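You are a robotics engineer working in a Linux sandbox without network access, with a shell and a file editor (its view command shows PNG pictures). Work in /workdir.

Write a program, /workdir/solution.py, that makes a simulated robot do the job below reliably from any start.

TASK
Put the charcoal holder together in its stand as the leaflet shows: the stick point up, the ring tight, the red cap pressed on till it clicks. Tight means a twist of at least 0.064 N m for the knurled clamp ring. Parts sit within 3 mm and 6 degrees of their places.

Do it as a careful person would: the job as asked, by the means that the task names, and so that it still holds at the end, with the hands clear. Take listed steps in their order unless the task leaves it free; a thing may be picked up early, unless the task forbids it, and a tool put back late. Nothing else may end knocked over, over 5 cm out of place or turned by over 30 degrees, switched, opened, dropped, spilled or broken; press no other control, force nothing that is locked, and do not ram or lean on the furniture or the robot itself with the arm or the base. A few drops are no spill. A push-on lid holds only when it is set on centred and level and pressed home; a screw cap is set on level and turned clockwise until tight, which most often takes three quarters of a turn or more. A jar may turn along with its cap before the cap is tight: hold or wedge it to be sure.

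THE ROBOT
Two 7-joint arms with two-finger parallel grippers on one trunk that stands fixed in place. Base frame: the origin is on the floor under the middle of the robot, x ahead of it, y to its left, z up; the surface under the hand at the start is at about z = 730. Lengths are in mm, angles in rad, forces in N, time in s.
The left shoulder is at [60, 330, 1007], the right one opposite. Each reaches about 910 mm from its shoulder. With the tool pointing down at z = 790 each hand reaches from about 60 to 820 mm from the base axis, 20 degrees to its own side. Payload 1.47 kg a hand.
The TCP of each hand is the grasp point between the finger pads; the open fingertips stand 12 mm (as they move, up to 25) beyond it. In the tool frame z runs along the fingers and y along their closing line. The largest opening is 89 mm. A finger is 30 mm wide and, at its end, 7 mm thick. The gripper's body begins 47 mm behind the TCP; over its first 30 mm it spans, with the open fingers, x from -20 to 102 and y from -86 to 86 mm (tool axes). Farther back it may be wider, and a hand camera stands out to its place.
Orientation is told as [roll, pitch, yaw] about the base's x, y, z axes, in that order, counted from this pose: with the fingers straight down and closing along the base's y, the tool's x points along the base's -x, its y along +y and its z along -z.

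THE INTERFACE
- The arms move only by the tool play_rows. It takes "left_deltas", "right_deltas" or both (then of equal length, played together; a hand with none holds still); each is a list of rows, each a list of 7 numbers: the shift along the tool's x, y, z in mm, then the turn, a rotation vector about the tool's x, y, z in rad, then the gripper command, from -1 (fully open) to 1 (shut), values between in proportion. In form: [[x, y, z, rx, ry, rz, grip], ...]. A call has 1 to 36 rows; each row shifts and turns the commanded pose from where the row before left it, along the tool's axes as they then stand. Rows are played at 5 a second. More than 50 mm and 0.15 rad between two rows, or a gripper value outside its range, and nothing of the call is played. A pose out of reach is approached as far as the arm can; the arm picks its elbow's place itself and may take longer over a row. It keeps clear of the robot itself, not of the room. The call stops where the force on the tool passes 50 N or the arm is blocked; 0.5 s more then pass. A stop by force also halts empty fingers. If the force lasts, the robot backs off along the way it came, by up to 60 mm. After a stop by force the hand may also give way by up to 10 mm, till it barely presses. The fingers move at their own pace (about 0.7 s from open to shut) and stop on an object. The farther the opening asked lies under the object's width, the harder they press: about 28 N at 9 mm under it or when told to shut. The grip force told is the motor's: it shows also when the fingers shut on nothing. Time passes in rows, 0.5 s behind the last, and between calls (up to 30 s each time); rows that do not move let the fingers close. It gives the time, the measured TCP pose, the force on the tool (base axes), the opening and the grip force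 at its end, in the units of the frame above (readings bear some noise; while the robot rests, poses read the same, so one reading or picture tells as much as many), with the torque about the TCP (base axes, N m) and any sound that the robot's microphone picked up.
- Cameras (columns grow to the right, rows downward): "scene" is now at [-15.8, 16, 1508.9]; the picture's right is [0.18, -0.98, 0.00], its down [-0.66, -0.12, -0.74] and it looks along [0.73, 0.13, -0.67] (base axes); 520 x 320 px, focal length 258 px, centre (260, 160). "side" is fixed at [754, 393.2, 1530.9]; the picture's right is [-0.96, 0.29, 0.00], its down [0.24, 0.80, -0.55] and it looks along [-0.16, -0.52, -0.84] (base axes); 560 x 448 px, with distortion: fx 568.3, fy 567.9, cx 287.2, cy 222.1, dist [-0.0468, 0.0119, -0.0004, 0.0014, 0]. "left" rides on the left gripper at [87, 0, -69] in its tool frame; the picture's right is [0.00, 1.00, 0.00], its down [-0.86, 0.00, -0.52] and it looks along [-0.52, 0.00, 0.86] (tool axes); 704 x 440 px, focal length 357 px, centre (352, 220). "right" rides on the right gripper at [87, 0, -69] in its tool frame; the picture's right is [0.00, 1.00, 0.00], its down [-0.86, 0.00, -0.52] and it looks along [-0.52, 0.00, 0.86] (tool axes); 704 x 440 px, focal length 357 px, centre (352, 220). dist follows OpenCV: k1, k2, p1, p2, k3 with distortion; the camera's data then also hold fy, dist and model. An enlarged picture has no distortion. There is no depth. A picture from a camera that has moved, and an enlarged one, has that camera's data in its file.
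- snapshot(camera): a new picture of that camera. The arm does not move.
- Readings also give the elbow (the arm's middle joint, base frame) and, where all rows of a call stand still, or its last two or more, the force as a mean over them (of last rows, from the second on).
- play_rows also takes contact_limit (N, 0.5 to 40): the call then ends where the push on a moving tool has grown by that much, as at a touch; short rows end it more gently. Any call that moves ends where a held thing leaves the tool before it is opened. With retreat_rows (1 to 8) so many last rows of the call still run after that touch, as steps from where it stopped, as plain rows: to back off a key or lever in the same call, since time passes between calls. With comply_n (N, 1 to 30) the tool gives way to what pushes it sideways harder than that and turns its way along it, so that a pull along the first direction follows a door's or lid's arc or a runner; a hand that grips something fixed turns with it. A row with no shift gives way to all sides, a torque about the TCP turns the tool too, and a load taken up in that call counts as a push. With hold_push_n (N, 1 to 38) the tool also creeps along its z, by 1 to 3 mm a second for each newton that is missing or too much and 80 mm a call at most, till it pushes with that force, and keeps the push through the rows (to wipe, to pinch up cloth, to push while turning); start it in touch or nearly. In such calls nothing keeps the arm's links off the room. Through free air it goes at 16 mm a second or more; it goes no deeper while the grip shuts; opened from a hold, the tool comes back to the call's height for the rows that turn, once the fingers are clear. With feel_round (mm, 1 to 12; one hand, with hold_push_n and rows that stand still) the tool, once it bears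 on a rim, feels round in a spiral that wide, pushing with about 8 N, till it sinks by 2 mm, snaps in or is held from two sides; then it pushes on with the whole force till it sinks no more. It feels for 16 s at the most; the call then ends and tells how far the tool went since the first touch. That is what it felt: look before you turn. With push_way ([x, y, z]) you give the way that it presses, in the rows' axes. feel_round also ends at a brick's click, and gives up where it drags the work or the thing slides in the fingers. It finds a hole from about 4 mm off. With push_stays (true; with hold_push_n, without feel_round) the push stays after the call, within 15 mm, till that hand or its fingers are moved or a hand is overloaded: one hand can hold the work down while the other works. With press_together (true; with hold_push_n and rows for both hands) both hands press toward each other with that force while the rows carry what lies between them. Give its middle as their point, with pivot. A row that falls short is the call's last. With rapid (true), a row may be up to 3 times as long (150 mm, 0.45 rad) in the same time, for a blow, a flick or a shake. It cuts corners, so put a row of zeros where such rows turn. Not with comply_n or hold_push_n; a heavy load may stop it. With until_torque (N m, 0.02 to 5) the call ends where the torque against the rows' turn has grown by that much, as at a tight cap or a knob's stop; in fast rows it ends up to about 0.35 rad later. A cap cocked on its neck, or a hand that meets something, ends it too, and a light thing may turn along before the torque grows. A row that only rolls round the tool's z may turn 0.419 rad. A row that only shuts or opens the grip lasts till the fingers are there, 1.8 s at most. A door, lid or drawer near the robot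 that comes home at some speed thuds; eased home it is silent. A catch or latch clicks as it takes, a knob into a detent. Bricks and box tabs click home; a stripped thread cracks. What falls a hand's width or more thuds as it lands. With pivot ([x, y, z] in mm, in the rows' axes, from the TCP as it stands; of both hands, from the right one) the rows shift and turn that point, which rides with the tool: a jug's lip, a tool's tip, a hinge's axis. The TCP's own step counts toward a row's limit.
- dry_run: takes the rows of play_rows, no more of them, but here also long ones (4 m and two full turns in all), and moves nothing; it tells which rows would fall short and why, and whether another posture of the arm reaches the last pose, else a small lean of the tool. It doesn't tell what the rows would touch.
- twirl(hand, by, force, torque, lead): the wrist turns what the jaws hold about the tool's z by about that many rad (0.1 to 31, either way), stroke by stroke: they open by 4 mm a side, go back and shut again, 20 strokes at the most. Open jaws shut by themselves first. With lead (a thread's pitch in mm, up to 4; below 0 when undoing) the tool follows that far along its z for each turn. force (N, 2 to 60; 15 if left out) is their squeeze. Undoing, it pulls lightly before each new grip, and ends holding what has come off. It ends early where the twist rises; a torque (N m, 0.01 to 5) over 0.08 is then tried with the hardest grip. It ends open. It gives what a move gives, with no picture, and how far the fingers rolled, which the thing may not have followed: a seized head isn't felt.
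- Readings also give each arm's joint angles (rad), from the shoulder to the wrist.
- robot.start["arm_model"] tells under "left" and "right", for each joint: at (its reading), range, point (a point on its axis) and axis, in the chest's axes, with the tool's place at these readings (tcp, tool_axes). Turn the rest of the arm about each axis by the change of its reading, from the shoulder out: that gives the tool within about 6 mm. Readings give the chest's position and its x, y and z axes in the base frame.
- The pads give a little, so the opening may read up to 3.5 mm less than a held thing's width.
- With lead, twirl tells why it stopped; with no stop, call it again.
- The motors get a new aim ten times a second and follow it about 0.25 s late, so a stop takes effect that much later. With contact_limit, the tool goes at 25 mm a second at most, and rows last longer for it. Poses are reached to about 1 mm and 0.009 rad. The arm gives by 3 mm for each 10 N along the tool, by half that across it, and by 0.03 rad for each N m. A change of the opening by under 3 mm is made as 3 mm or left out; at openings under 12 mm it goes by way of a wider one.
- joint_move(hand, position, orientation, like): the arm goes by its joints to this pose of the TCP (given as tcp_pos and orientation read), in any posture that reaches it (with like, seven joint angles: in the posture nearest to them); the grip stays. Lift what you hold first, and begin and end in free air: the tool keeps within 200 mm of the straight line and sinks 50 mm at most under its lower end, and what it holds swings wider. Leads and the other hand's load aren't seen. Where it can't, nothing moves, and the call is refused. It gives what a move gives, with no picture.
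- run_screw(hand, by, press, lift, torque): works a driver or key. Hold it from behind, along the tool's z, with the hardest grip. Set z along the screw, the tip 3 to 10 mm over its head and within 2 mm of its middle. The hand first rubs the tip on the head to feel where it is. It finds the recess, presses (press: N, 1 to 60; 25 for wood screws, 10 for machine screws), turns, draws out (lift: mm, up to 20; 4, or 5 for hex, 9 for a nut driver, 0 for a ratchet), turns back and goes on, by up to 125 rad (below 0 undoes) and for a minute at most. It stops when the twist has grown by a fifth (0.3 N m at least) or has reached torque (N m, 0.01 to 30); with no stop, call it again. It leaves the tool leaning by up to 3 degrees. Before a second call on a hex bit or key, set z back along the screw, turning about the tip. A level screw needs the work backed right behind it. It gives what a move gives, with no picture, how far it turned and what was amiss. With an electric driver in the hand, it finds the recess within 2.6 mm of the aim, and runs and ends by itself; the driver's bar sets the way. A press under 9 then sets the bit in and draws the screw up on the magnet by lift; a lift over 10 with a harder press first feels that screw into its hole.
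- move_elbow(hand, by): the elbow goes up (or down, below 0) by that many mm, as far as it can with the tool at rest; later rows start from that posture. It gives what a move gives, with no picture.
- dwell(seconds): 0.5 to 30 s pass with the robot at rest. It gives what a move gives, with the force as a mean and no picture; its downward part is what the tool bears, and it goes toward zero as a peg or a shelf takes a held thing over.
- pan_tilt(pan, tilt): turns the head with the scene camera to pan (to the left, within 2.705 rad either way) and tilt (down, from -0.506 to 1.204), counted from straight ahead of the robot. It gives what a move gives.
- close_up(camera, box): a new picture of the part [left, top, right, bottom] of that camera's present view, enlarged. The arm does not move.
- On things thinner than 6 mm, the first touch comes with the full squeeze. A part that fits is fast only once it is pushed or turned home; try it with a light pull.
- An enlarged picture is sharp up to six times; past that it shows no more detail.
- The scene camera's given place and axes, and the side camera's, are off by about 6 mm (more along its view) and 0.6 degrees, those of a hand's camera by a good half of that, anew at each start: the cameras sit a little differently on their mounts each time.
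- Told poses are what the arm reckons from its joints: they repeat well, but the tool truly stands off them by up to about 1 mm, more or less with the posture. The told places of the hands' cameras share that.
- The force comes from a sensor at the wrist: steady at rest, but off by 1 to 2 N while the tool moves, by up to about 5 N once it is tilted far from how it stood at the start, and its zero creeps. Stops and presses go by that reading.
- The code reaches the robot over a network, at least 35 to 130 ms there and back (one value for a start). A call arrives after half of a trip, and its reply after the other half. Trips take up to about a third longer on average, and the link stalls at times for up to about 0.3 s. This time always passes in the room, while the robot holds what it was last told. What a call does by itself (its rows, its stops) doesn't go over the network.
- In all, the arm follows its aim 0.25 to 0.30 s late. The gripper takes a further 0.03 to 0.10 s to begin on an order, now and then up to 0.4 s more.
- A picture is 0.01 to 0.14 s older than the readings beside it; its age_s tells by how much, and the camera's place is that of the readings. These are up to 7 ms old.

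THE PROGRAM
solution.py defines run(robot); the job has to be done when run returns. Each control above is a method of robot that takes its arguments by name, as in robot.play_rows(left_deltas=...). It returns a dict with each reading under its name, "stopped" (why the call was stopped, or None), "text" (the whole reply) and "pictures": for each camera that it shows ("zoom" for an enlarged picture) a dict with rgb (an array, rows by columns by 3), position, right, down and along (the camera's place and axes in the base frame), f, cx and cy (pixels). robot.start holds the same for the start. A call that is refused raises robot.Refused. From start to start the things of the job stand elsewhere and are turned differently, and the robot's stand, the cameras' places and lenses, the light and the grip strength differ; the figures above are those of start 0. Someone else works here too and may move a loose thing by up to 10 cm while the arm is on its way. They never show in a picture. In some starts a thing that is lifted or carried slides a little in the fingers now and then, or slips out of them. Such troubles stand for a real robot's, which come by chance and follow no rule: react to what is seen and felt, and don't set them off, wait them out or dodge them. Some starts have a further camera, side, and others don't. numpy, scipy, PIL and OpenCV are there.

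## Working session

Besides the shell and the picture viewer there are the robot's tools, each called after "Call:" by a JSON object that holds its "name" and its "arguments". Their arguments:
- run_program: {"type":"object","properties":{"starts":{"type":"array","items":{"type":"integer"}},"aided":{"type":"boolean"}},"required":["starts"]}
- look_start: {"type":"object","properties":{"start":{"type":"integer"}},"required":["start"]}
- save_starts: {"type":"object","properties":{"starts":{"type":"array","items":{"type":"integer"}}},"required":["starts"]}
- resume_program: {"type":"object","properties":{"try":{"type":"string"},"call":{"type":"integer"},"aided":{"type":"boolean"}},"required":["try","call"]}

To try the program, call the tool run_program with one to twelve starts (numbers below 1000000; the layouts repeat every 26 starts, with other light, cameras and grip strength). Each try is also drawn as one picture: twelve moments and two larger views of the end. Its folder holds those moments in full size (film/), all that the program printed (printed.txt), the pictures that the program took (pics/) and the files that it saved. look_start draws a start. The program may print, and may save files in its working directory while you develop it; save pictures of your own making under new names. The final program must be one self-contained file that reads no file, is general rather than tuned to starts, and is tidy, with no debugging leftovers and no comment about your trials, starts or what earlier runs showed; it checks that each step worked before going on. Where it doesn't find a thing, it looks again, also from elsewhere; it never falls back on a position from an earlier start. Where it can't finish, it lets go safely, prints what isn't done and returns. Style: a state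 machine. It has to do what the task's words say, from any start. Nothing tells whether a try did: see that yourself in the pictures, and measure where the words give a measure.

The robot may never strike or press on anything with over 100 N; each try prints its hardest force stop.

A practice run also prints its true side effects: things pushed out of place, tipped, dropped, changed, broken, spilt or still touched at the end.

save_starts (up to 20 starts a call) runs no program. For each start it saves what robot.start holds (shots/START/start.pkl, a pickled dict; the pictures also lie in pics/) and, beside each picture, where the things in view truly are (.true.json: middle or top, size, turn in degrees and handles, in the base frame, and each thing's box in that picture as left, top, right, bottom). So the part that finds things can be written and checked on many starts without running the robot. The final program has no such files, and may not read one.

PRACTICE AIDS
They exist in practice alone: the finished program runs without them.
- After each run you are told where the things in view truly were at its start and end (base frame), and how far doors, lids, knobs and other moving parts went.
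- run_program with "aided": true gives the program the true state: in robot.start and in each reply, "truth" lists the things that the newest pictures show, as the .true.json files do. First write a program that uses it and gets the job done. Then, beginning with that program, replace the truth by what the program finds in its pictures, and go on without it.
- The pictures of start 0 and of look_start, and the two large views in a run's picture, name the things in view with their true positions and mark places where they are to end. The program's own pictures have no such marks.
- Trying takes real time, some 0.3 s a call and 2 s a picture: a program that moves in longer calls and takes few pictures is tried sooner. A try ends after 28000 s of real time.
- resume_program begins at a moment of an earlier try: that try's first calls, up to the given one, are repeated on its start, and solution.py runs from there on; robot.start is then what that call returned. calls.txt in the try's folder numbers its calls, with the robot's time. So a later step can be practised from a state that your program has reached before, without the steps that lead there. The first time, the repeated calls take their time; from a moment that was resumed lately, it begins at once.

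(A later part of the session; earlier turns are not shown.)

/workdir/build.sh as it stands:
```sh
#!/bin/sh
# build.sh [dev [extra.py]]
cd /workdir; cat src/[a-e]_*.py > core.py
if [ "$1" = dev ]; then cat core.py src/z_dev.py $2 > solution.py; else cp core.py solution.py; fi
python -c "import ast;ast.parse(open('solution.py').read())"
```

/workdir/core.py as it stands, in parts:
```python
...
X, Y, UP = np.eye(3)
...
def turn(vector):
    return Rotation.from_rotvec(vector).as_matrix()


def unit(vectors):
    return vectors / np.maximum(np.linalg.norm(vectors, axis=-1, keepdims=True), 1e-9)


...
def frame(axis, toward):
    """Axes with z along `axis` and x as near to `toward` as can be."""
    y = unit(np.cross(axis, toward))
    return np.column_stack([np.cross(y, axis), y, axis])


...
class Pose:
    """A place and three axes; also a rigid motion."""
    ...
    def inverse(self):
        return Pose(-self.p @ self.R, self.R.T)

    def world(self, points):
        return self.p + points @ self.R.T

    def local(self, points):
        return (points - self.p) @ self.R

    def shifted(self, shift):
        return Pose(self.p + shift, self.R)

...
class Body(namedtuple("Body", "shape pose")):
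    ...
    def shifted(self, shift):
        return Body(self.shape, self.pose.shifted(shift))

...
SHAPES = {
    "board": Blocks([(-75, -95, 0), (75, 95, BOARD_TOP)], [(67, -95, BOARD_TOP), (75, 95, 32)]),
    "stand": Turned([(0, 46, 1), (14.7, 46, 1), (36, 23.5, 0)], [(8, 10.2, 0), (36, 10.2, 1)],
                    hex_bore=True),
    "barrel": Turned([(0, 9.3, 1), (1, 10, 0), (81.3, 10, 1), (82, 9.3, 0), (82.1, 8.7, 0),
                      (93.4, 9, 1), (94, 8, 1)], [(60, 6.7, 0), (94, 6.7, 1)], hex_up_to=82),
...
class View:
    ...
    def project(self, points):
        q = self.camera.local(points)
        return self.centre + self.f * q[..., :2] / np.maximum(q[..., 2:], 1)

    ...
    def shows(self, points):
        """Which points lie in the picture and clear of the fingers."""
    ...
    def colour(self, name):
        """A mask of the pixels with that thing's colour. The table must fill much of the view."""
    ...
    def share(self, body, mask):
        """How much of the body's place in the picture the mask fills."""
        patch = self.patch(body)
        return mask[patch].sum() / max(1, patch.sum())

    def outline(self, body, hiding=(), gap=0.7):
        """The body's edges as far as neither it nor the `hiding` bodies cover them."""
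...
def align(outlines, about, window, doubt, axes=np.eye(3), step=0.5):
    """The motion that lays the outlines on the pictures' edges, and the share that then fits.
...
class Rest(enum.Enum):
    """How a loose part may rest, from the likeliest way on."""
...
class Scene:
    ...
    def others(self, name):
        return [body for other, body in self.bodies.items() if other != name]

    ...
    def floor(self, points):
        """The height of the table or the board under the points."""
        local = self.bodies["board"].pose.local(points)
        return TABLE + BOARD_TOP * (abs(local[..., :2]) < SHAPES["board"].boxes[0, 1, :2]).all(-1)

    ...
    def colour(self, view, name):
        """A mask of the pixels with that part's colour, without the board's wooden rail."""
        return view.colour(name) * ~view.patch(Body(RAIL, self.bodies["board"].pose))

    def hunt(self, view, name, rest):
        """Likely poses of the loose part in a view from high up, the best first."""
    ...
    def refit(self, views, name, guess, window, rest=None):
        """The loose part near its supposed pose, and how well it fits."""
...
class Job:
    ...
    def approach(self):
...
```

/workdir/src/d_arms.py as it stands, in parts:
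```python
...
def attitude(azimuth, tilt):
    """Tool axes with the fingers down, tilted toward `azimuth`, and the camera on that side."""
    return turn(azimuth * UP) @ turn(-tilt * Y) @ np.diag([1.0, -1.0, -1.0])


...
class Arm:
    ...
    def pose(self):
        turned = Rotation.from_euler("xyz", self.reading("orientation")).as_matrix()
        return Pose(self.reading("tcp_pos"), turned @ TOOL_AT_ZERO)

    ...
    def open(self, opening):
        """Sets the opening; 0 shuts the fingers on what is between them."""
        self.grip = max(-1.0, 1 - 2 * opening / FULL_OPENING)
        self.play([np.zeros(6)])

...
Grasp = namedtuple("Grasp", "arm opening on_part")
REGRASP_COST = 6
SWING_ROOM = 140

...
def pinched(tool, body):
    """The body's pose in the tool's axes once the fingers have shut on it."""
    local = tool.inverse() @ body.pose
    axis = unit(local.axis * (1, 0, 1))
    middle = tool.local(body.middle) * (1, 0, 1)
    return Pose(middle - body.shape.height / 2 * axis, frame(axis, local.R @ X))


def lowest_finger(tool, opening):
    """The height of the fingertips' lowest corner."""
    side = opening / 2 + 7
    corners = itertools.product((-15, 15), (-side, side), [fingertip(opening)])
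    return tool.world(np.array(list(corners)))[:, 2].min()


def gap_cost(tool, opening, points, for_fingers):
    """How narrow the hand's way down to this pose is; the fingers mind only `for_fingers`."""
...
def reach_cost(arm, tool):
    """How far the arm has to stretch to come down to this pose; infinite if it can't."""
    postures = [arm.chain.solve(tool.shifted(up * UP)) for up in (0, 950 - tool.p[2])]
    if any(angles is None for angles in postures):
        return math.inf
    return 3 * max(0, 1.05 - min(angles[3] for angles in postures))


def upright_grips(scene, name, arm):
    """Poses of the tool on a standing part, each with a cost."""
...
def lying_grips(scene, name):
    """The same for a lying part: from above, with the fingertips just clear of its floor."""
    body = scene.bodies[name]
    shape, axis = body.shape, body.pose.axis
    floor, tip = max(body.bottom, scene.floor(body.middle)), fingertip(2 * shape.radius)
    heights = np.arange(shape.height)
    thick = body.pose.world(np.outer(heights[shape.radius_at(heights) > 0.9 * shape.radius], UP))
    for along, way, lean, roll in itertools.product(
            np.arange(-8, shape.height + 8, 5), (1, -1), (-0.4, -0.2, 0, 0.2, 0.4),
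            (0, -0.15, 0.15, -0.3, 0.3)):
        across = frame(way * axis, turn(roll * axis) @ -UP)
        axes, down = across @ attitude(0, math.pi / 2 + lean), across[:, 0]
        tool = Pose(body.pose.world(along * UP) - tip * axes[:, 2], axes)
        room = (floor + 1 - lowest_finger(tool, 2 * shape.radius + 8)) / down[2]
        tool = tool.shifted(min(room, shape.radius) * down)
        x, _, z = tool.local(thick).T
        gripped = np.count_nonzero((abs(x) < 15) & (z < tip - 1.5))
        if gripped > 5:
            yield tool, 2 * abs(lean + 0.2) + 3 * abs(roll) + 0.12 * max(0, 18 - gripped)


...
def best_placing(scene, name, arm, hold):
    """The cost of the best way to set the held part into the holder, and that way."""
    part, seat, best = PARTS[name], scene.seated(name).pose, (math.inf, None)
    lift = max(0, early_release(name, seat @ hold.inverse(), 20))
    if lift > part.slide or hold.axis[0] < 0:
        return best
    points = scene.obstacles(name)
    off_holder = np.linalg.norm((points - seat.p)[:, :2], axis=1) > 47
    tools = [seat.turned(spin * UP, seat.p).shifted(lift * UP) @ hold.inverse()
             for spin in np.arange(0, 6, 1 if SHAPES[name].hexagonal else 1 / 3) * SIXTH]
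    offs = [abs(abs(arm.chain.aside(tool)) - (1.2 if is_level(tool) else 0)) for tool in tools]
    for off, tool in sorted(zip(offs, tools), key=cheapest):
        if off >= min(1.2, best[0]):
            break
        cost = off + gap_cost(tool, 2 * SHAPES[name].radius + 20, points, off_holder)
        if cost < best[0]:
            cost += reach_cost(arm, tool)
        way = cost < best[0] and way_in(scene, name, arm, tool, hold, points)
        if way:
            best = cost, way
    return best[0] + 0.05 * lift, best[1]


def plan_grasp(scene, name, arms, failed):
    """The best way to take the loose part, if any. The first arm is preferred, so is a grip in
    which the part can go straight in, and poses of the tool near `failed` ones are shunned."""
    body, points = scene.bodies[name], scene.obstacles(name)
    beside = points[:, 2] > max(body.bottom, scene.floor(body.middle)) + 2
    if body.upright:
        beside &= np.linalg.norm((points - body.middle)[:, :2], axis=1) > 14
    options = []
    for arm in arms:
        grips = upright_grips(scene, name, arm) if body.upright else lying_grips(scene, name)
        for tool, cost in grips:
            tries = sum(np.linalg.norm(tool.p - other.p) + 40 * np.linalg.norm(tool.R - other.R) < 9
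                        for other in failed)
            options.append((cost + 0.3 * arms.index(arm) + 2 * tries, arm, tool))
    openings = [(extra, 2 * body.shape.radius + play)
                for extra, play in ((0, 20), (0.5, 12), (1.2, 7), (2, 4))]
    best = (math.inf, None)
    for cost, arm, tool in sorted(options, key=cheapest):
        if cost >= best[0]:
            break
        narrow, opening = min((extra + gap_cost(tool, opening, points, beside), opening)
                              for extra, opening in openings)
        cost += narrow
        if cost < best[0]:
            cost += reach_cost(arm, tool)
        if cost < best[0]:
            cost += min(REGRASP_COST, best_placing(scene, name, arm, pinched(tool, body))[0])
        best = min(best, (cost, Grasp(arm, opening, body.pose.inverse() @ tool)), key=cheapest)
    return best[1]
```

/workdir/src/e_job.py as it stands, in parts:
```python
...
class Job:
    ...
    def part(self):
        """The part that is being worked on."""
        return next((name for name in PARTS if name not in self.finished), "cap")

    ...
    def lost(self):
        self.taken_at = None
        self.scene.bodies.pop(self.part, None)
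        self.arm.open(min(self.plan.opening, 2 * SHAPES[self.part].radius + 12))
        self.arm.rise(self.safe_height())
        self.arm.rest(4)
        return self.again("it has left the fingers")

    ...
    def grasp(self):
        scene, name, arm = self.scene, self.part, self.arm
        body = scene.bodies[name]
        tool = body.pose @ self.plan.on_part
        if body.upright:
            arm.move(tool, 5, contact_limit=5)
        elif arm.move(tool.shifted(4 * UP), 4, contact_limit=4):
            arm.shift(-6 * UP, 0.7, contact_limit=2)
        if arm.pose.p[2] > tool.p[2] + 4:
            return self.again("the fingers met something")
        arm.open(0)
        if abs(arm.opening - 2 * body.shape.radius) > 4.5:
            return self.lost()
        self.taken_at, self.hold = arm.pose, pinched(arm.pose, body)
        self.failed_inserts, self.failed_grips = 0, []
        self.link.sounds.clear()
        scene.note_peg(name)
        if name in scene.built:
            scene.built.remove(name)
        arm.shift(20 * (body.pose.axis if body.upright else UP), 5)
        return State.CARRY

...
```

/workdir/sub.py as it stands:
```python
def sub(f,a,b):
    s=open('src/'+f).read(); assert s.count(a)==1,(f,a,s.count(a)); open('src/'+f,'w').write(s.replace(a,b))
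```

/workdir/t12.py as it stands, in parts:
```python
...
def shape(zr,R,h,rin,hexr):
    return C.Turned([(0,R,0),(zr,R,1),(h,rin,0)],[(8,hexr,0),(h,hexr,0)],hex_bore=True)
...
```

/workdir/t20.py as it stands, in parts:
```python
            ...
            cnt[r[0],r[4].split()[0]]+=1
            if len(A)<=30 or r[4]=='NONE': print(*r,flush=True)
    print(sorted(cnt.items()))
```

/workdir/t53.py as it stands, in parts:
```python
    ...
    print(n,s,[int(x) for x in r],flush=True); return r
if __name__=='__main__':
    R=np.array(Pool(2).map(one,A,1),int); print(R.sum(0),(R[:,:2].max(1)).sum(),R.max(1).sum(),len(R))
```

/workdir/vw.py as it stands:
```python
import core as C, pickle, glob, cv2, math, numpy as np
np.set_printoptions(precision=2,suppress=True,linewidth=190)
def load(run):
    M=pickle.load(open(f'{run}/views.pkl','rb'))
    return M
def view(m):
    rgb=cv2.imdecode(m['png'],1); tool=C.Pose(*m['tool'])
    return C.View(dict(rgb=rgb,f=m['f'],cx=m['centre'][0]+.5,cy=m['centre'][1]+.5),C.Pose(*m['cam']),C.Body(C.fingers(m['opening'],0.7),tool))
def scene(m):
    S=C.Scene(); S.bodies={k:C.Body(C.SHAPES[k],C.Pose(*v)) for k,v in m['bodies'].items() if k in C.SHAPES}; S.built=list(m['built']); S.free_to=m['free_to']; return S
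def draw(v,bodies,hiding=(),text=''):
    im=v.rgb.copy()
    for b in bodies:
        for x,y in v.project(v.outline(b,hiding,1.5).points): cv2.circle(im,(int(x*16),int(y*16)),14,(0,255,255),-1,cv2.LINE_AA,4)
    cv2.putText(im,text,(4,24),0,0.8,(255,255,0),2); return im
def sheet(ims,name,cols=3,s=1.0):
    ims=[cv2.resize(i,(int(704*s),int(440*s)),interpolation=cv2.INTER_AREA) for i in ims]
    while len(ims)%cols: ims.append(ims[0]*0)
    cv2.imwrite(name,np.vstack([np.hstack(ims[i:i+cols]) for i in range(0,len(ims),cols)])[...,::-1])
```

```bash
cd /workdir && cp -r src tmp/src_034 && python - <<'E'
from sub import sub
sub('d_arms.py','''    local = tool.inverse() @ body.pose
    axis = unit(local.axis * (1, 0, 1))
    middle = tool.local(body.middle) * (1, 0, 1)
    return Pose(middle - body.shape.height / 2 * axis, frame(axis, local.R @ X))
''','''    local = tool.inverse() @ body.pose
    axis, along = unit(local.axis * (1, 0, 1)), local.local(20 * UP)[2]
    return Pose(local.world(along * UP) * (1, 0, 1) - along * axis, frame(axis, local.R @ X))


def span(tool, body):
    """The least opening at which the fingers go round the body."""
    x, y, _ = tool.local(body.skin).T
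    return 2 * abs(y[abs(x) < 16]).max(initial=body.shape.radius)
''')
sub('d_arms.py','''    """The same for a lying part: from above, with the fingertips just clear of its floor."""
''','''    """The same for a lying part: from above, with the fingertips just clear of its floor.
    Where there is no room for a square grip, the hand may stand askew to the part."""
''')
sub('d_arms.py','''    for along, way, lean, roll in itertools.product(
            np.arange(-8, shape.height + 8, 5), (1, -1), (-0.4, -0.2, 0, 0.2, 0.4),
            (0, -0.15, 0.15, -0.3, 0.3)):
        across = frame(way * axis, turn(roll * axis) @ -UP)
        axes, down = across @ attitude(0, math.pi / 2 + lean), across[:, 0]
        tool = Pose(body.pose.world(along * UP) - tip * axes[:, 2], axes)
        room = (floor + 1 - lowest_finger(tool, 2 * shape.radius + 8)) / down[2]
        tool = tool.shifted(min(room, shape.radius) * down)
        x, _, z = tool.local(thick).T
        gripped = np.count_nonzero((abs(x) < 15) & (z < tip - 1.5))
        if gripped > 5:
            yield tool, 2 * abs(lean + 0.2) + 3 * abs(roll) + 0.12 * max(0, 18 - gripped)
''','''    steps = np.arange(-2, 3)
    for way, lean, roll, skew in itertools.product((1, -1), 0.2 * steps, 0.15 * steps, SKEWS):
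        across = turn(skew * UP) @ frame(way * axis, turn(roll * axis) @ -UP)
        axes, down = across @ attitude(0, math.pi / 2 + lean), across[:, 0]
        cost = 2 * abs(lean + 0.2) + 3 * abs(roll) + (8 + 5 * abs(skew) if skew else 0)
        for along in np.arange(-8, shape.height + 8, 5):
            tool = Pose(body.pose.world(along * UP) - tip * axes[:, 2], axes)
            room = (floor + 1 - lowest_finger(tool, 2 * shape.radius + 8)) / down[2]
            tool = tool.shifted(min(room, shape.radius) * down)
            x, _, z = tool.local(thick).T
            gripped = np.count_nonzero((abs(x) < 15) & (z < tip - 1.5))
            if gripped > 5:
                yield tool, cost + 0.12 * max(0, 18 - gripped)
''')
sub('d_arms.py','''REGRASP_COST = 6
''','''SKEWS = (0, -0.4, 0.4, -0.8, 0.8)
REGRASP_COST = 6
''')
sub('d_arms.py','''    if lift > part.slide or hold.axis[0] < 0:
''','''    if lift > part.slide or hold.axis[0] < 0 or abs(hold.axis[1]) > 0.2:
''')
sub('d_arms.py','''    openings = [(extra, 2 * body.shape.radius + play)
                for extra, play in ((0, 20), (0.5, 12), (1.2, 7), (2, 4))]
    best = (math.inf, None)
''','''    best = (math.inf, None)
''')
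sub('d_arms.py','''        narrow, opening = min((extra + gap_cost(tool, opening, points, beside), opening)
                              for extra, opening in openings)
        cost += narrow
''','''        width, shut = span(tool, body), 2 * body.shape.radius
        narrow, opening = min((extra + gap_cost(tool, width + play, points, beside), width + play)
                              for extra, play in ((0, 20), (0.5, 12), (1.2, 7), (2, 4)))
        cost += narrow
        if cost < best[0] and width > shut + 1:
            cost += gap_cost(tool, shut, points, beside)
''')
sub('e_job.py','''        if abs(arm.opening - 2 * body.shape.radius) > 4.5:
            return self.lost()
        self.taken_at, self.hold = arm.pose, pinched(arm.pose, body)
''','''        if not 2 * body.shape.radius - 4.5 < arm.opening < span(tool, body) + 4.5:
            return self.lost()
        askew = arm.opening > 2 * body.shape.radius + 4.5
        self.taken_at = arm.pose
        self.hold = arm.pose.inverse() @ body.pose if askew else pinched(arm.pose, body)
''')
sub('e_job.py','''        self.arm.open(min(self.plan.opening, 2 * SHAPES[self.part].radius + 12))
''','''        width = max(self.arm.opening, 2 * SHAPES[self.part].radius)
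        self.arm.open(min(self.plan.opening, width + 12))
''')
E
./build.sh; cat x_drop.py; time OMP_NUM_THREADS=1 OPENBLAS_NUM_THREADS=1 python t20.py 0 40 barrel collet stick ring cap
```

```text
def setup(job,rec):
    import random
    rnd=random.Random(int(abs(rec.start['right_tcp_pos'][1]*1000+rec.start['left_tcp_pos'][0]*10))+SEED)
    dropped=set(); carry=job.carry
    def dropping():
        name,arm=job.part,job.arm
        if name not in dropped and name in DROPS and job.holds():
            dropped.add(name)
            arm.rise(arm.pose.p[2]+job.scene.top(name)+20-Body(SHAPES[name],arm.pose@job.hold).bottom)
            if rnd.random()<0.5: d=np.array([rnd.gauss(-8,22),rnd.gauss(0,22),0])
            else:
                d=((job.scene.bodies['stand'].middle-arm.pose.p)*(1,1,0)-50*X)*rnd.uniform(0.3,0.7)
            arm.shift(d); g=arm.grip; arm.open(arm.opening+10); arm.open(0)
            print('INJECTED drop',name,d,file=rec.log)
        return carry()
    job.carry=dropping
SEED=0; DROPS=('barrel','collet','stick','ring','cap')
barrel 9 [  -6. -106.   10.] 2 NONE 44
collet 6 [92. 43.  8.] 150 NONE 7
collet 17 [  2. 108.   8.] 148 NONE 8
collet 28 [ -2. 133.   8.] 13 NONE 8
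collet 38 [ 51. 109.   8.] -150 NONE 8
stick 19 [114. 206.   4.] 174 NONE 6
ring 39 [ -9. 114.  13.] 153 NONE 27
Still running in the background as job /tmp/bash_jobs.1000/290e81f3557f (pid 8645).
```

```bash
cd /workdir && kill -- -$(cat /tmp/bash_jobs.1000/290e81f3557f/pid); python - <<'E'
from sub import sub
sub('d_arms.py','''(8 + 5 * abs(skew) if skew else 0)''','''(12 + 5 * abs(skew) if skew else 0)''')
sub('d_arms.py','''        if cost < best[0] and width > shut + 1:
            cost += gap_cost(tool, shut, points, beside)
        if cost < best[0]:
            cost += reach_cost(arm, tool)
        if cost < best[0]:
            cost += min(REGRASP_COST, best_placing(scene, name, arm, pinched(tool, body))[0])
''','''        if cost < best[0]:
            cost += reach_cost(arm, tool)
        if cost < best[0] and width > shut + 1:
            cost += gap_cost(tool, shut, points, beside)
        elif cost < best[0]:
            cost += min(REGRASP_COST, best_placing(scene, name, arm, pinched(tool, body))[0])
''')
E
./build.sh; sed -i "s/if len(A)<=30 or r\[4\]=='NONE'/if len(A)<=30 or r[4]=='NONE' or r[5]>15/" t20.py; time OMP_NUM_THREADS=1 OPENBLAS_NUM_THREADS=1 timeout 560 python t20.py 0 20 barrel collet stick ring cap
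```

```text
barrel 9 [  -6. -106.   10.] 2 NONE 56
barrel 12 [  36. -154.   10.] 167 direct r play20 along53 lean-0.2 toolz-0.98 c1.0 16
collet 6 [92. 43.  8.] 150 NONE 7
collet 17 [  2. 108.   8.] 148 NONE 8
stick 19 [114. 206.   4.] 174 NONE 6
ring 2 [ 51. 154.  13.] 174 relay l play22 along7 lean-0.3 toolz-0.94 cinf 22
cap 3 [-73.  95.  29.] 38 direct r play20 along7 lean-0.0 toolz-0.96 c1.0 18
cap 11 [ 32. 117.  11.] 20 relay r play63 along41 lean0.4 toolz-0.94 cinf 22
cap 16 [-29. 138.  11.] -38 relay l play62 along37 lean0.1 toolz-0.99 cinf 18
[(('barrel', 'NONE'), 1), (('barrel', 'direct'), 15), (('barrel', 'relay'), 4), (('cap', 'direct'), 13), (('cap', 'relay'), 7), (('collet', 'NONE'), 2), (('collet', 'direct'), 10), (('collet', 'relay'), 8), (('ring', 'direct'), 16), (('ring', 'relay'), 4), (('stick', 'NONE'), 1), (('stick', 'direct'), 9), (('stick', 'relay'), 10)]
real	4m54.504s
user	9m37.259s
sys	0m1.135s
```

```bash
cd /workdir && python - <<'E'
from sub import sub
sub('d_arms.py','''    options = []
    for arm in arms:
        grips = upright_grips(scene, name, arm) if body.upright else lying_grips(scene, name)
        for tool, cost in grips:
''','''    options, lying = [], [] if body.upright else list(lying_grips(scene, name))
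    for arm in arms:
        for tool, cost in upright_grips(scene, name, arm) if body.upright else lying:
''')
sub('d_arms.py','''        cost += narrow
''','''        cost += narrow + 0.1 * (width - shut)
''')
E
cat x_drop.py > x_skew.py; cat >> x_skew.py <<'E'
setup0=setup
def setup(job,rec):
    import random
    setup0(job,rec); approach=job.approach; done=set(); rnd=random.Random(int(rec.start['left_tcp_pos'][0]*10))
    def skewed():
        global SKEWS
        b=job.scene.bodies.get(job.part); keep=SKEWS
        if b and not b.upright and job.part not in done:
            done.add(job.part); k=rnd.choice((0.4,0.8,0.8)); SKEWS=(-k,k); print('FORCED skew',k,job.part)
        try: return approach()
        finally: SKEWS=keep
    job.approach=skewed
E
./build.sh dev x_skew.py
```

```text
(no output)
```

Call:
{"name": "run_program", "arguments": {"starts": [182,183,184,185,186,187], "aided": true}}

```text
start 182: the program ran to its end; ended at 627 s after 361 calls; force stops 0; side effects: none; picture: runs/035_start182/film.png
truly, at the start (base frame, mm): iron holder stand middle [701.0, 61.0, 748.0], turned -104.0 degrees; walnut holder barrel middle [730.0, -190.0, 782.0], turned -90.0 degrees; brass collet middle [665.0, -95.0, 763.0], turned -90.0 degrees; thick charcoal stick middle [730.0, -125.0, 777.0], turned -90.0 degrees; knurled clamp ring middle [665.0, -165.0, 764.0], turned -90.0 degrees; red point cap middle [730.0, -65.0, 767.0], turned -90.0 degrees
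truly, at the end (base frame, mm): iron holder stand middle [692.0, 71.0, 748.0], turned -105.0 degrees; walnut holder barrel middle [692.0, 71.0, 785.0], turned -107.0 degrees; brass collet middle [692.0, 71.0, 827.0], turned -102.0 degrees; thick charcoal stick middle [692.0, 71.0, 831.0], turned -104.0 degrees; knurled clamp ring middle [692.0, 71.0, 838.0], turned -92.0 degrees; red point cap middle [184.0, 17.0, 57.0], turned -141.0 degrees; holder parts board middle [705.0, -133.0, 746.0], turned -91.0 degrees
barrel: it has left the fingers
FORCED skew 0.8 barrel
collet: it has left the fingers
stick: it has left the fingers
ring: it has left the fingers
cap: it has left the fingers
cap: not in sight
cap: not seen in the holder
cap: not in sight
cap: not in sight
cap: not in sight
cap: not in sight
cap: not in sight
Not done: cap on and clicked (the cap or its place cannot be found or reached).
real 577 calls 360 sim 627.4

start 183: the program ran to its end; ended at 674 s after 366 calls; force stops 0; side effects: none; picture: runs/035_start183/film.png
truly, at the start (base frame, mm): iron holder stand middle [657.0, 104.0, 748.0], turned -88.0 degrees; walnut holder barrel middle [683.0, -132.0, 782.0], turned -88.0 degrees; brass collet middle [614.0, -40.0, 763.0], turned -88.0 degrees; thick charcoal stick middle [680.0, -67.0, 777.0], turned -88.0 degrees; knurled clamp ring middle [617.0, -110.0, 764.0], turned -88.0 degrees; red point cap middle [678.0, -7.0, 767.0], turned -88.0 degrees; holder parts board middle [655.0, -73.0, 746.0], turned -88.0 degrees
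truly, at the end (base frame, mm): iron holder stand middle [657.0, 104.0, 748.0], turned -88.0 degrees; walnut holder barrel middle [657.0, 104.0, 785.0], turned -28.0 degrees; brass collet middle [657.0, 104.0, 827.0], turned -82.0 degrees; thick charcoal stick middle [657.0, 104.0, 831.0], turned -106.0 degrees; knurled clamp ring middle [459.0, 3.0, 744.0], turned -40.0 degrees; red point cap middle [678.0, -7.0, 767.0], turned -88.0 degrees
barrel: it has left the fingers
collet: it has left the fingers
collet: it is not where it was
FORCED skew 0.4 collet
collet: it has left the fingers
stick: it has left the fingers
ring: it has left the fingers
FORCED skew 0.8 ring
ring: not in sight
ring: not in sight
ring: not in sight
ring: not in sight
ring: not in sight
ring: not in sight
Not done: ring on and tight; cap on and clicked (the ring or its place cannot be found or reached).
real 730 calls 365 sim 673.7

start 184: the program ran to its end; ended at 1244 s after 648 calls; force stops 0; side effects: none; picture: runs/035_start184/film.png
truly, at the start (base frame, mm): iron holder stand middle [651.0, 110.0, 748.0], turned -88.0 degrees; walnut holder barrel middle [680.0, -140.0, 782.0], turned -90.0 degrees; brass collet middle [615.0, -45.0, 763.0], turned -90.0 degrees; thick charcoal stick middle [680.0, -75.0, 777.0], turned -90.0 degrees; knurled clamp ring middle [615.0, -115.0, 764.0], turned -90.0 degrees; red point cap middle [680.0, -15.0, 767.0], turned -90.0 degrees; holder parts board middle [655.0, -80.0, 746.0], turned -90.0 degrees
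truly, at the end (base frame, mm): iron holder stand middle [651.0, 110.0, 748.0], turned -88.0 degrees; walnut holder barrel middle [651.0, 110.0, 785.0], turned -28.0 degrees; brass collet middle [651.0, 110.0, 827.0], turned -74.0 degrees; thick charcoal stick middle [651.0, 110.0, 831.0], turned -58.0 degrees; knurled clamp ring middle [651.0, 110.0, 838.0], turned 106.0 degrees; red point cap middle [645.0, 112.0, 868.0], turned 152.0 degrees; holder parts board middle [655.0, -80.0, 746.0], turned -88.0 degrees
barrel: it has left the fingers
barrel: not in sight
barrel: not seen in the holder
barrel: not in sight
collet: it has left the fingers
stick: it has left the fingers
FORCED skew 0.8 stick
stick: it cannot be brought to the holder so
ring: it has left the fingers
ring: not in sight
ring: not seen in the holder
ring: not in sight
ring: not in sight
ring: not in sight
ring: not in sight
FORCED skew 0.8 ring
ring: not in sight
ring: not in sight
ring: not in sight
cap: it has left the fingers
FORCED skew 0.4 cap
cap: it does not go in
cap: not seen in the holder
cap: not in sight
cap: not seen in the holder
cap: not in sight
cap: not in sight
cap: not in sight
cap: not in sight
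cap: not in sight
Not done: cap on and clicked (the cap or its place cannot be found or reached).
real 1354 calls 646 sim 1244.0

start 185: the program ran to its end; ended at 671 s after 394 calls; force stops 0; side effects: none; picture: runs/035_start185/film.png
truly, at the start (base frame, mm): iron holder stand middle [695.0, 114.0, 748.0], turned -62.0 degrees; walnut holder barrel middle [735.0, -141.0, 782.0], turned -88.0 degrees; brass collet middle [667.0, -48.0, 763.0], turned -88.0 degrees; thick charcoal stick middle [733.0, -76.0, 777.0], turned -88.0 degrees; knurled clamp ring middle [670.0, -118.0, 764.0], turned -88.0 degrees; red point cap middle [732.0, -16.0, 767.0], turned -88.0 degrees; holder parts board middle [709.0, -81.0, 746.0], turned -88.0 degrees
truly, at the end (base frame, mm): iron holder stand middle [695.0, 114.0, 748.0], turned -62.0 degrees; walnut holder barrel middle [695.0, 115.0, 785.0], turned -62.0 degrees; brass collet middle [695.0, 115.0, 827.0], turned -174.0 degrees; thick charcoal stick middle [745.0, 21.0, 734.0], turned -169.0 degrees; knurled clamp ring middle [670.0, -121.0, 764.0], turned -89.0 degrees; red point cap middle [733.0, -20.0, 767.0], turned -88.0 degrees
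barrel: it has left the fingers
collet: it has left the fingers
FORCED skew 0.8 collet
collet: no hand can get at it as it seems to lie
collet: no hand can get at it as it seems to lie
collet: no hand can get at it as it seems to lie
collet: not in sight
collet: the fingers met something
collet: the fingers met something
collet: not made out in the fingers, going by feel
collet: it has left the fingers
stick: it has left the fingers
FORCED skew 0.4 stick
stick: no hand can get at it as it seems to lie
stick: it has left the fingers
stick: it has left the fingers
stick: no hand can get at it as it seems to lie
stick: no hand can get at it as it seems to lie
stick: no hand can get at it as it seems to lie
stick: not in sight
stick: no hand can get at it as it seems to lie
stick: not in sight
Not done: stick into the collet; ring on and tight; cap on and clicked (the stick or its place cannot be found or reached).
real 694 calls 394 sim 670.8

start 186: the program ran to its end; ended at 313 s after 209 calls; force stops 0; side effects: none; picture: runs/035_start186/film.png
truly, at the start (base frame, mm): iron holder stand middle [649.0, 202.0, 748.0], turned -72.0 degrees; walnut holder barrel middle [680.0, -40.0, 782.0], turned -90.0 degrees; brass collet middle [615.0, 55.0, 763.0], turned -90.0 degrees; thick charcoal stick middle [680.0, 25.0, 777.0], turned -90.0 degrees; knurled clamp ring middle [615.0, -15.0, 764.0], turned -90.0 degrees; red point cap middle [680.0, 85.0, 767.0], turned -90.0 degrees
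truly, at the end (base frame, mm): iron holder stand middle [649.0, 202.0, 748.0], turned -72.0 degrees; walnut holder barrel middle [650.0, 202.0, 785.0], turned -132.0 degrees; brass collet middle [716.0, 193.0, 738.0], turned 95.0 degrees; thick charcoal stick middle [680.0, 25.0, 777.0], turned -90.0 degrees; knurled clamp ring middle [615.0, -15.0, 764.0], turned -90.0 degrees; red point cap middle [680.0, 85.0, 767.0], turned -90.0 degrees
barrel: it has left the fingers
collet: it has left the fingers
collet: the fingers met something
collet: not seen in the holder
FORCED skew 0.8 collet
collet: no hand can get at it as it seems to lie
collet: no hand can get at it as it seems to lie
collet: no hand can get at it as it seems to lie
collet: not in sight
collet: no hand can get at it as it seems to lie
collet: not in sight
Not done: collet into the barrel; stick into the collet; ring on and tight; cap on and clicked (the collet or its place cannot be found or reached).
real 313 calls 209 sim 312.8

start 187: the program ran to its end; ended at 621 s after 362 calls; force stops 0; side effects: holder ring on the floor; picture: runs/035_start187/film.png
truly, at the start (base frame, mm): iron holder stand middle [633.0, 162.0, 748.0], turned -81.0 degrees; walnut holder barrel middle [680.0, -90.0, 782.0], turned -90.0 degrees; brass collet middle [615.0, 5.0, 763.0], turned -90.0 degrees; thick charcoal stick middle [680.0, -25.0, 777.0], turned -90.0 degrees; knurled clamp ring middle [615.0, -65.0, 764.0], turned -90.0 degrees; red point cap middle [680.0, 35.0, 767.0], turned -90.0 degrees; holder parts board middle [655.0, -30.0, 746.0], turned -90.0 degrees
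truly, at the end (base frame, mm): iron holder stand middle [633.0, 162.0, 748.0], turned -81.0 degrees; walnut holder barrel middle [633.0, 162.0, 785.0], turned -80.0 degrees; brass collet middle [633.0, 162.0, 827.0], turned -145.0 degrees; thick charcoal stick middle [633.0, 161.0, 831.0], turned -116.0 degrees; knurled clamp ring middle [306.0, -92.0, 14.0], turned 81.0 degrees; red point cap middle [680.0, 35.0, 767.0], turned -90.0 degrees; leaflet middle [889.0, 195.0, 863.0], turned -91.0 degrees
barrel: it has left the fingers
collet: it has left the fingers
collet: it has left the fingers
FORCED skew 0.8 collet
collet: it is not where it was
collet: not in sight
collet: not in sight
stick: it has left the fingers
ring: it has left the fingers
ring: not in sight
ring: not seen in the holder
ring: not in sight
ring: not in sight
ring: not in sight
ring: not in sight
ring: not in sight
Not done: ring on and tight; cap on and clicked (the ring or its place cannot be found or reached).
real 661 calls 362 sim 620.6
```

```bash
cd /workdir; grep -n "^==\|^ring\|FORCED\|INJECTED\|PLAN" runs/035_start183/log.txt | tail -32; cat > t54.py <<'E'
from vw import *
import sys
ims=[]
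for run,part in (('035_start183','ring'),('035_start184','ring')):
    M=load('runs/'+run); W=[m for m in M if m['state']=='survey' and m['part']==part and m['f']<400]
    for m in W: print(run,m['n'],m['truth'][part]['centre'],m['truth'][part]['tilt'])
    pick=[1,4] if run.endswith('3') else [0,5]
    ims+=[draw(view(W[k]),[],text=f"{run[-3:]} {W[k]['n']}") for k in pick]
sheet(ims,'o.jpg',2,1)
E
python t54.py
```

```text
429:== grasp stick left 308
433:== carry stick left 312
438:== aim stick left 316
454:== insert stick left 318
461:== check stick left 341
473:== approach ring left 347
485:   PLAN left 46.6 tilt 0.55 along 14
486:== grasp ring left 357
494:INJECTED drop ring [14.  46.6  0. ]
495:== carry ring left 364
499:ring: it has left the fingers
500:== survey ring left 367
540:FORCED skew 0.8 ring
541:== approach ring left 410
552:   PLAN left 59.609294165229 tilt 1.19 along 13
553:== grasp ring left 439
558:== carry ring left 446
559:== set_down ring left 446
566:== survey ring left 460
608:ring: not in sight
609:== survey ring left 510
616:ring: not in sight
617:== survey ring left 549
625:ring: not in sight
626:== survey ring right 599
664:ring: not in sight
665:== survey ring right 649
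716:ring: not in sight
717:== survey ring left 679
755:ring: not in sight
756:== survey ring right 729
757:== clear ring right 729
035_start183 287 [631.0, -86.0, 762.0] 90
035_start183 315 [459.0, 3.0, 744.0] 90
035_start183 326 [459.0, 3.0, 744.0] 90
035_start183 332 [459.0, 3.0, 744.0] 90
035_start183 337 [459.0, 3.0, 744.0] 90
035_start183 348 [459.0, 3.0, 744.0] 90
035_start183 359 [459.0, 3.0, 744.0] 90
035_start184 324 [554.0, -110.0, 744.0] 90
035_start184 344 [554.0, -110.0, 744.0] 90
035_start184 353 [554.0, -110.0, 744.0] 90
035_start184 361 [554.0, -110.0, 744.0] 90
035_start184 367 [554.0, -110.0, 744.0] 90
035_start184 374 [554.0, -110.0, 744.0] 90
035_start184 402 [460.0, -3.0, 744.0] 90
035_start184 412 [460.0, -3.0, 744.0] 90
035_start184 418 [460.0, -3.0, 744.0] 90
035_start184 422 [460.0, -3.0, 744.0] 90
```

View /workdir/o.jpg

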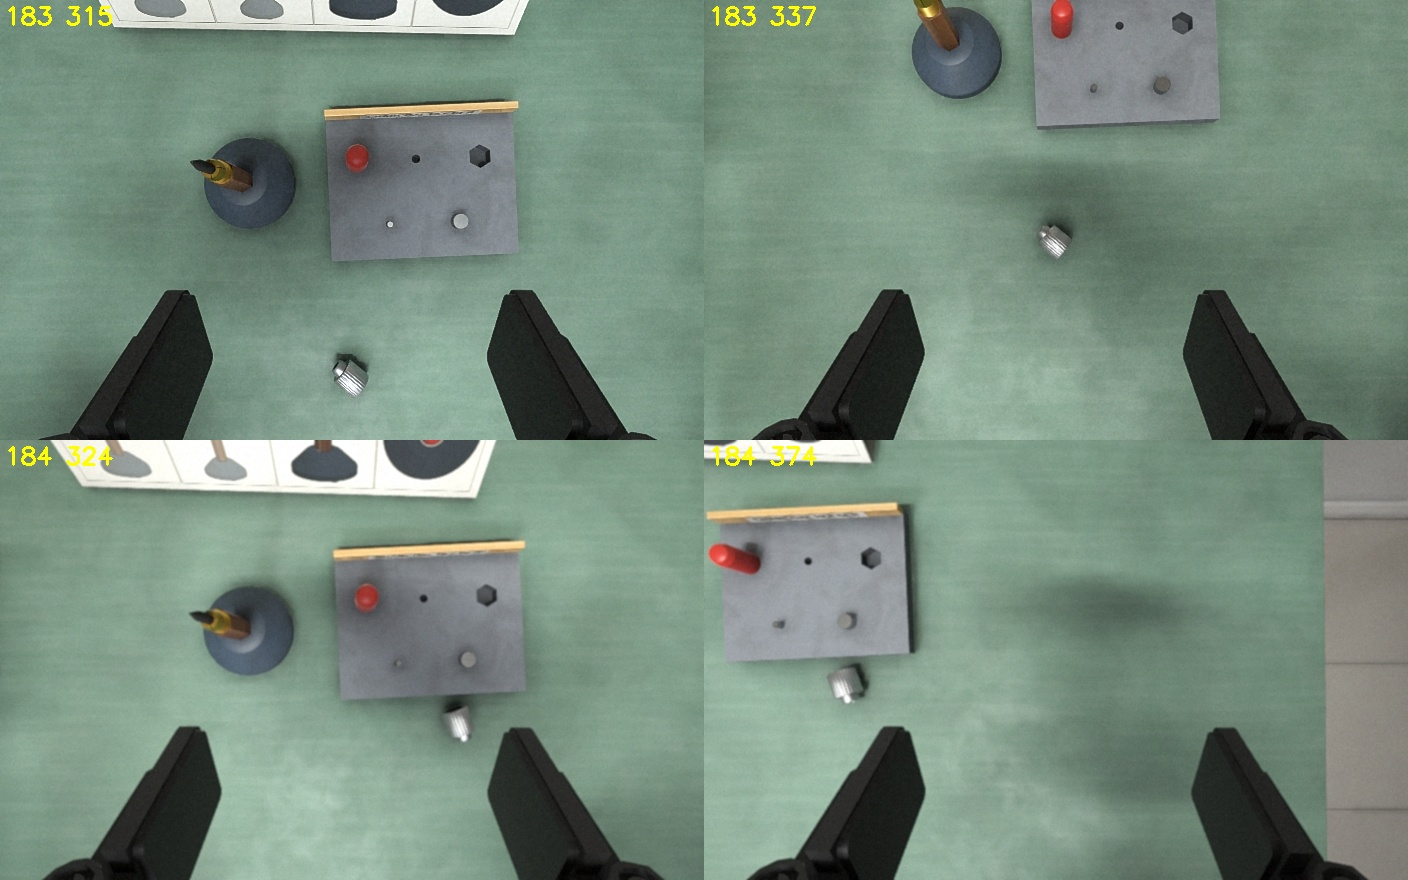

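```bash
cd /workdir && cat > t55.py <<'E'
from vw import *
import sys
from multiprocessing import Pool
name=sys.argv[1]
def one(run):
    out=[]
    try: M=load(run)
    except Exception: return out
    for i,m in enumerate(M):
        if m['state']!='survey' or m['part']!=name or m['f']>400: continue
        t=m['truth'].get(name)
        if not t or t['tilt']<60 or t['centre'][2]<700: continue
        W=view(m); S=scene(m); S.bodies.pop(name,None); c=np.array(t['centre'],float)
        if not W.shows(c[None])[0]: continue
        Z=[view(z) for z in M[i+1:i+12] if z['state']=='survey' and z['f']>400 and np.allclose(z['cam'][0],m['cam'][0],atol=1)]
        G=[g for g in S.hunt(W,name,C.Rest.FALLEN) if np.linalg.norm(g.middle-c)<12]
        best=None
        for g in G[:6]:
            V=[z for z in Z if z.shows(g.skin).mean()>0.7][:1]
            if V:
                b,q=S.refit(V,name,g,8,C.Rest.FALLEN)
                if not best or q>best[0]: best=q,b,V[0]
        if not best: print(run[5:],m['n'],t['centre'],'no candidate',len(G),len(Z),flush=True); continue
        q,b,v=best; o=v.outline(b,S.others(name),gap=1); E=[]
        for end in (0,b.shape.height):
            p=o.part(abs(b.pose.local(o.points)[:,2]-end)<14); E+=[C.align([p],b.middle,(0,0,0),np.zeros(6))[1]]
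        print(run[5:],m['n'],t['centre'],'q %.2f share %.2f err %.1f'%(q,W.share(b,S.colour(W,name)),np.linalg.norm(b.middle-c)),np.array(E),flush=True)
        p=v.project(b.middle).astype(int); im=draw(v,[b]); x=np.clip(p[0]-176,0,352); y=np.clip(p[1]-110,0,220)
        im=np.ascontiguousarray(im[y:y+220,x:x+352]); cv2.putText(im,f"{run[-3:]} {m['n']} {q:.2f}",(4,18),0,0.55,(255,255,0),2); out.append(im)
    return out
if __name__=='__main__':
    I=sum(Pool(2).map(one,sorted(glob.glob('runs/03[0235]*'),reverse=True),1),[])
    sheet(I[:16],'o.jpg',4,0.65)
E
time OMP_NUM_THREADS=1 OPENBLAS_NUM_THREADS=1 python t55.py ring
```

```text
035_start184 324 [554.0, -110.0, 744.0] q 0.54 share 0.95 err 1.0 [0.7  0.35]
035_start183 287 [631.0, -86.0, 762.0] q 0.64 share 0.98 err 1.3 [0.6  0.62]
035_start184 353 [554.0, -110.0, 744.0] q 0.50 share 0.95 err 1.4 [0.62 0.27]
035_start183 315 [459.0, 3.0, 744.0] q 0.62 share 0.93 err 1.4 [0.33 0.63]
035_start184 361 [554.0, -110.0, 744.0] no candidate 0 1
035_start183 337 [459.0, 3.0, 744.0] q 0.56 share 0.89 err 5.8 [0.81 0.17]
035_start183 348 [459.0, 3.0, 744.0] q 0.55 share 0.85 err 1.2 [0.36 0.46]
035_start184 374 [554.0, -110.0, 744.0] q 0.53 share 0.93 err 2.0 [0.5  0.55]
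035_start183 359 [459.0, 3.0, 744.0] q 0.61 share 0.81 err 1.3 [0.59 0.37]
035_start184 402 [460.0, -3.0, 744.0] q 0.35 share 0.88 err 3.5 [0.34 0.37]
035_start184 422 [460.0, -3.0, 744.0] q 0.49 share 0.95 err 0.6 [0.43 0.56]
033_start165 405 [683.0, 7.0, 762.0] q 0.63 share 0.95 err 1.4 [0.7  0.54]
033_start163 244 [583.0, -144.0, 744.0] q 0.62 share 0.95 err 1.6 [0.33 0.62]
033_start162 290 [557.0, -125.0, 762.0] q 0.58 share 1.00 err 2.5 [0.33 0.61]
033_start160 315 [625.0, 12.0, 762.0] q 0.65 share 0.96 err 1.2 [0.78 0.55]
033_start157 224 [702.0, -89.0, 762.0] q 0.57 share 0.73 err 1.8 [0.67 0.55]
033_start156 566 [699.0, -146.0, 762.0] q 0.54 share 0.99 err 1.3 [0.58 0.41]
033_start157 256 [458.0, 1.0, 743.0] q 0.40 share 0.83 err 8.8 [0.4 0.4]
030_start29 311 [685.0, -63.0, 762.0] q 0.60 share 0.89 err 1.0 [0.71 0.4 ]
033_start157 569 [457.0, -1.0, 743.0] q 0.35 share 0.92 err 6.7 [0.55 0.22]
033_start157 594 [457.0, -1.0, 743.0] q 0.57 share 0.80 err 3.8 [0.81 0.25]
033_start157 605 [457.0, -1.0, 743.0] q 0.50 share 0.78 err 2.0 [0.54 0.41]
033_start157 617 [457.0, -1.0, 743.0] q 0.51 share 0.80 err 0.9 [0.3  0.29]
real	0m42.388s
user	1m10.690s
sys	0m1.018s
```

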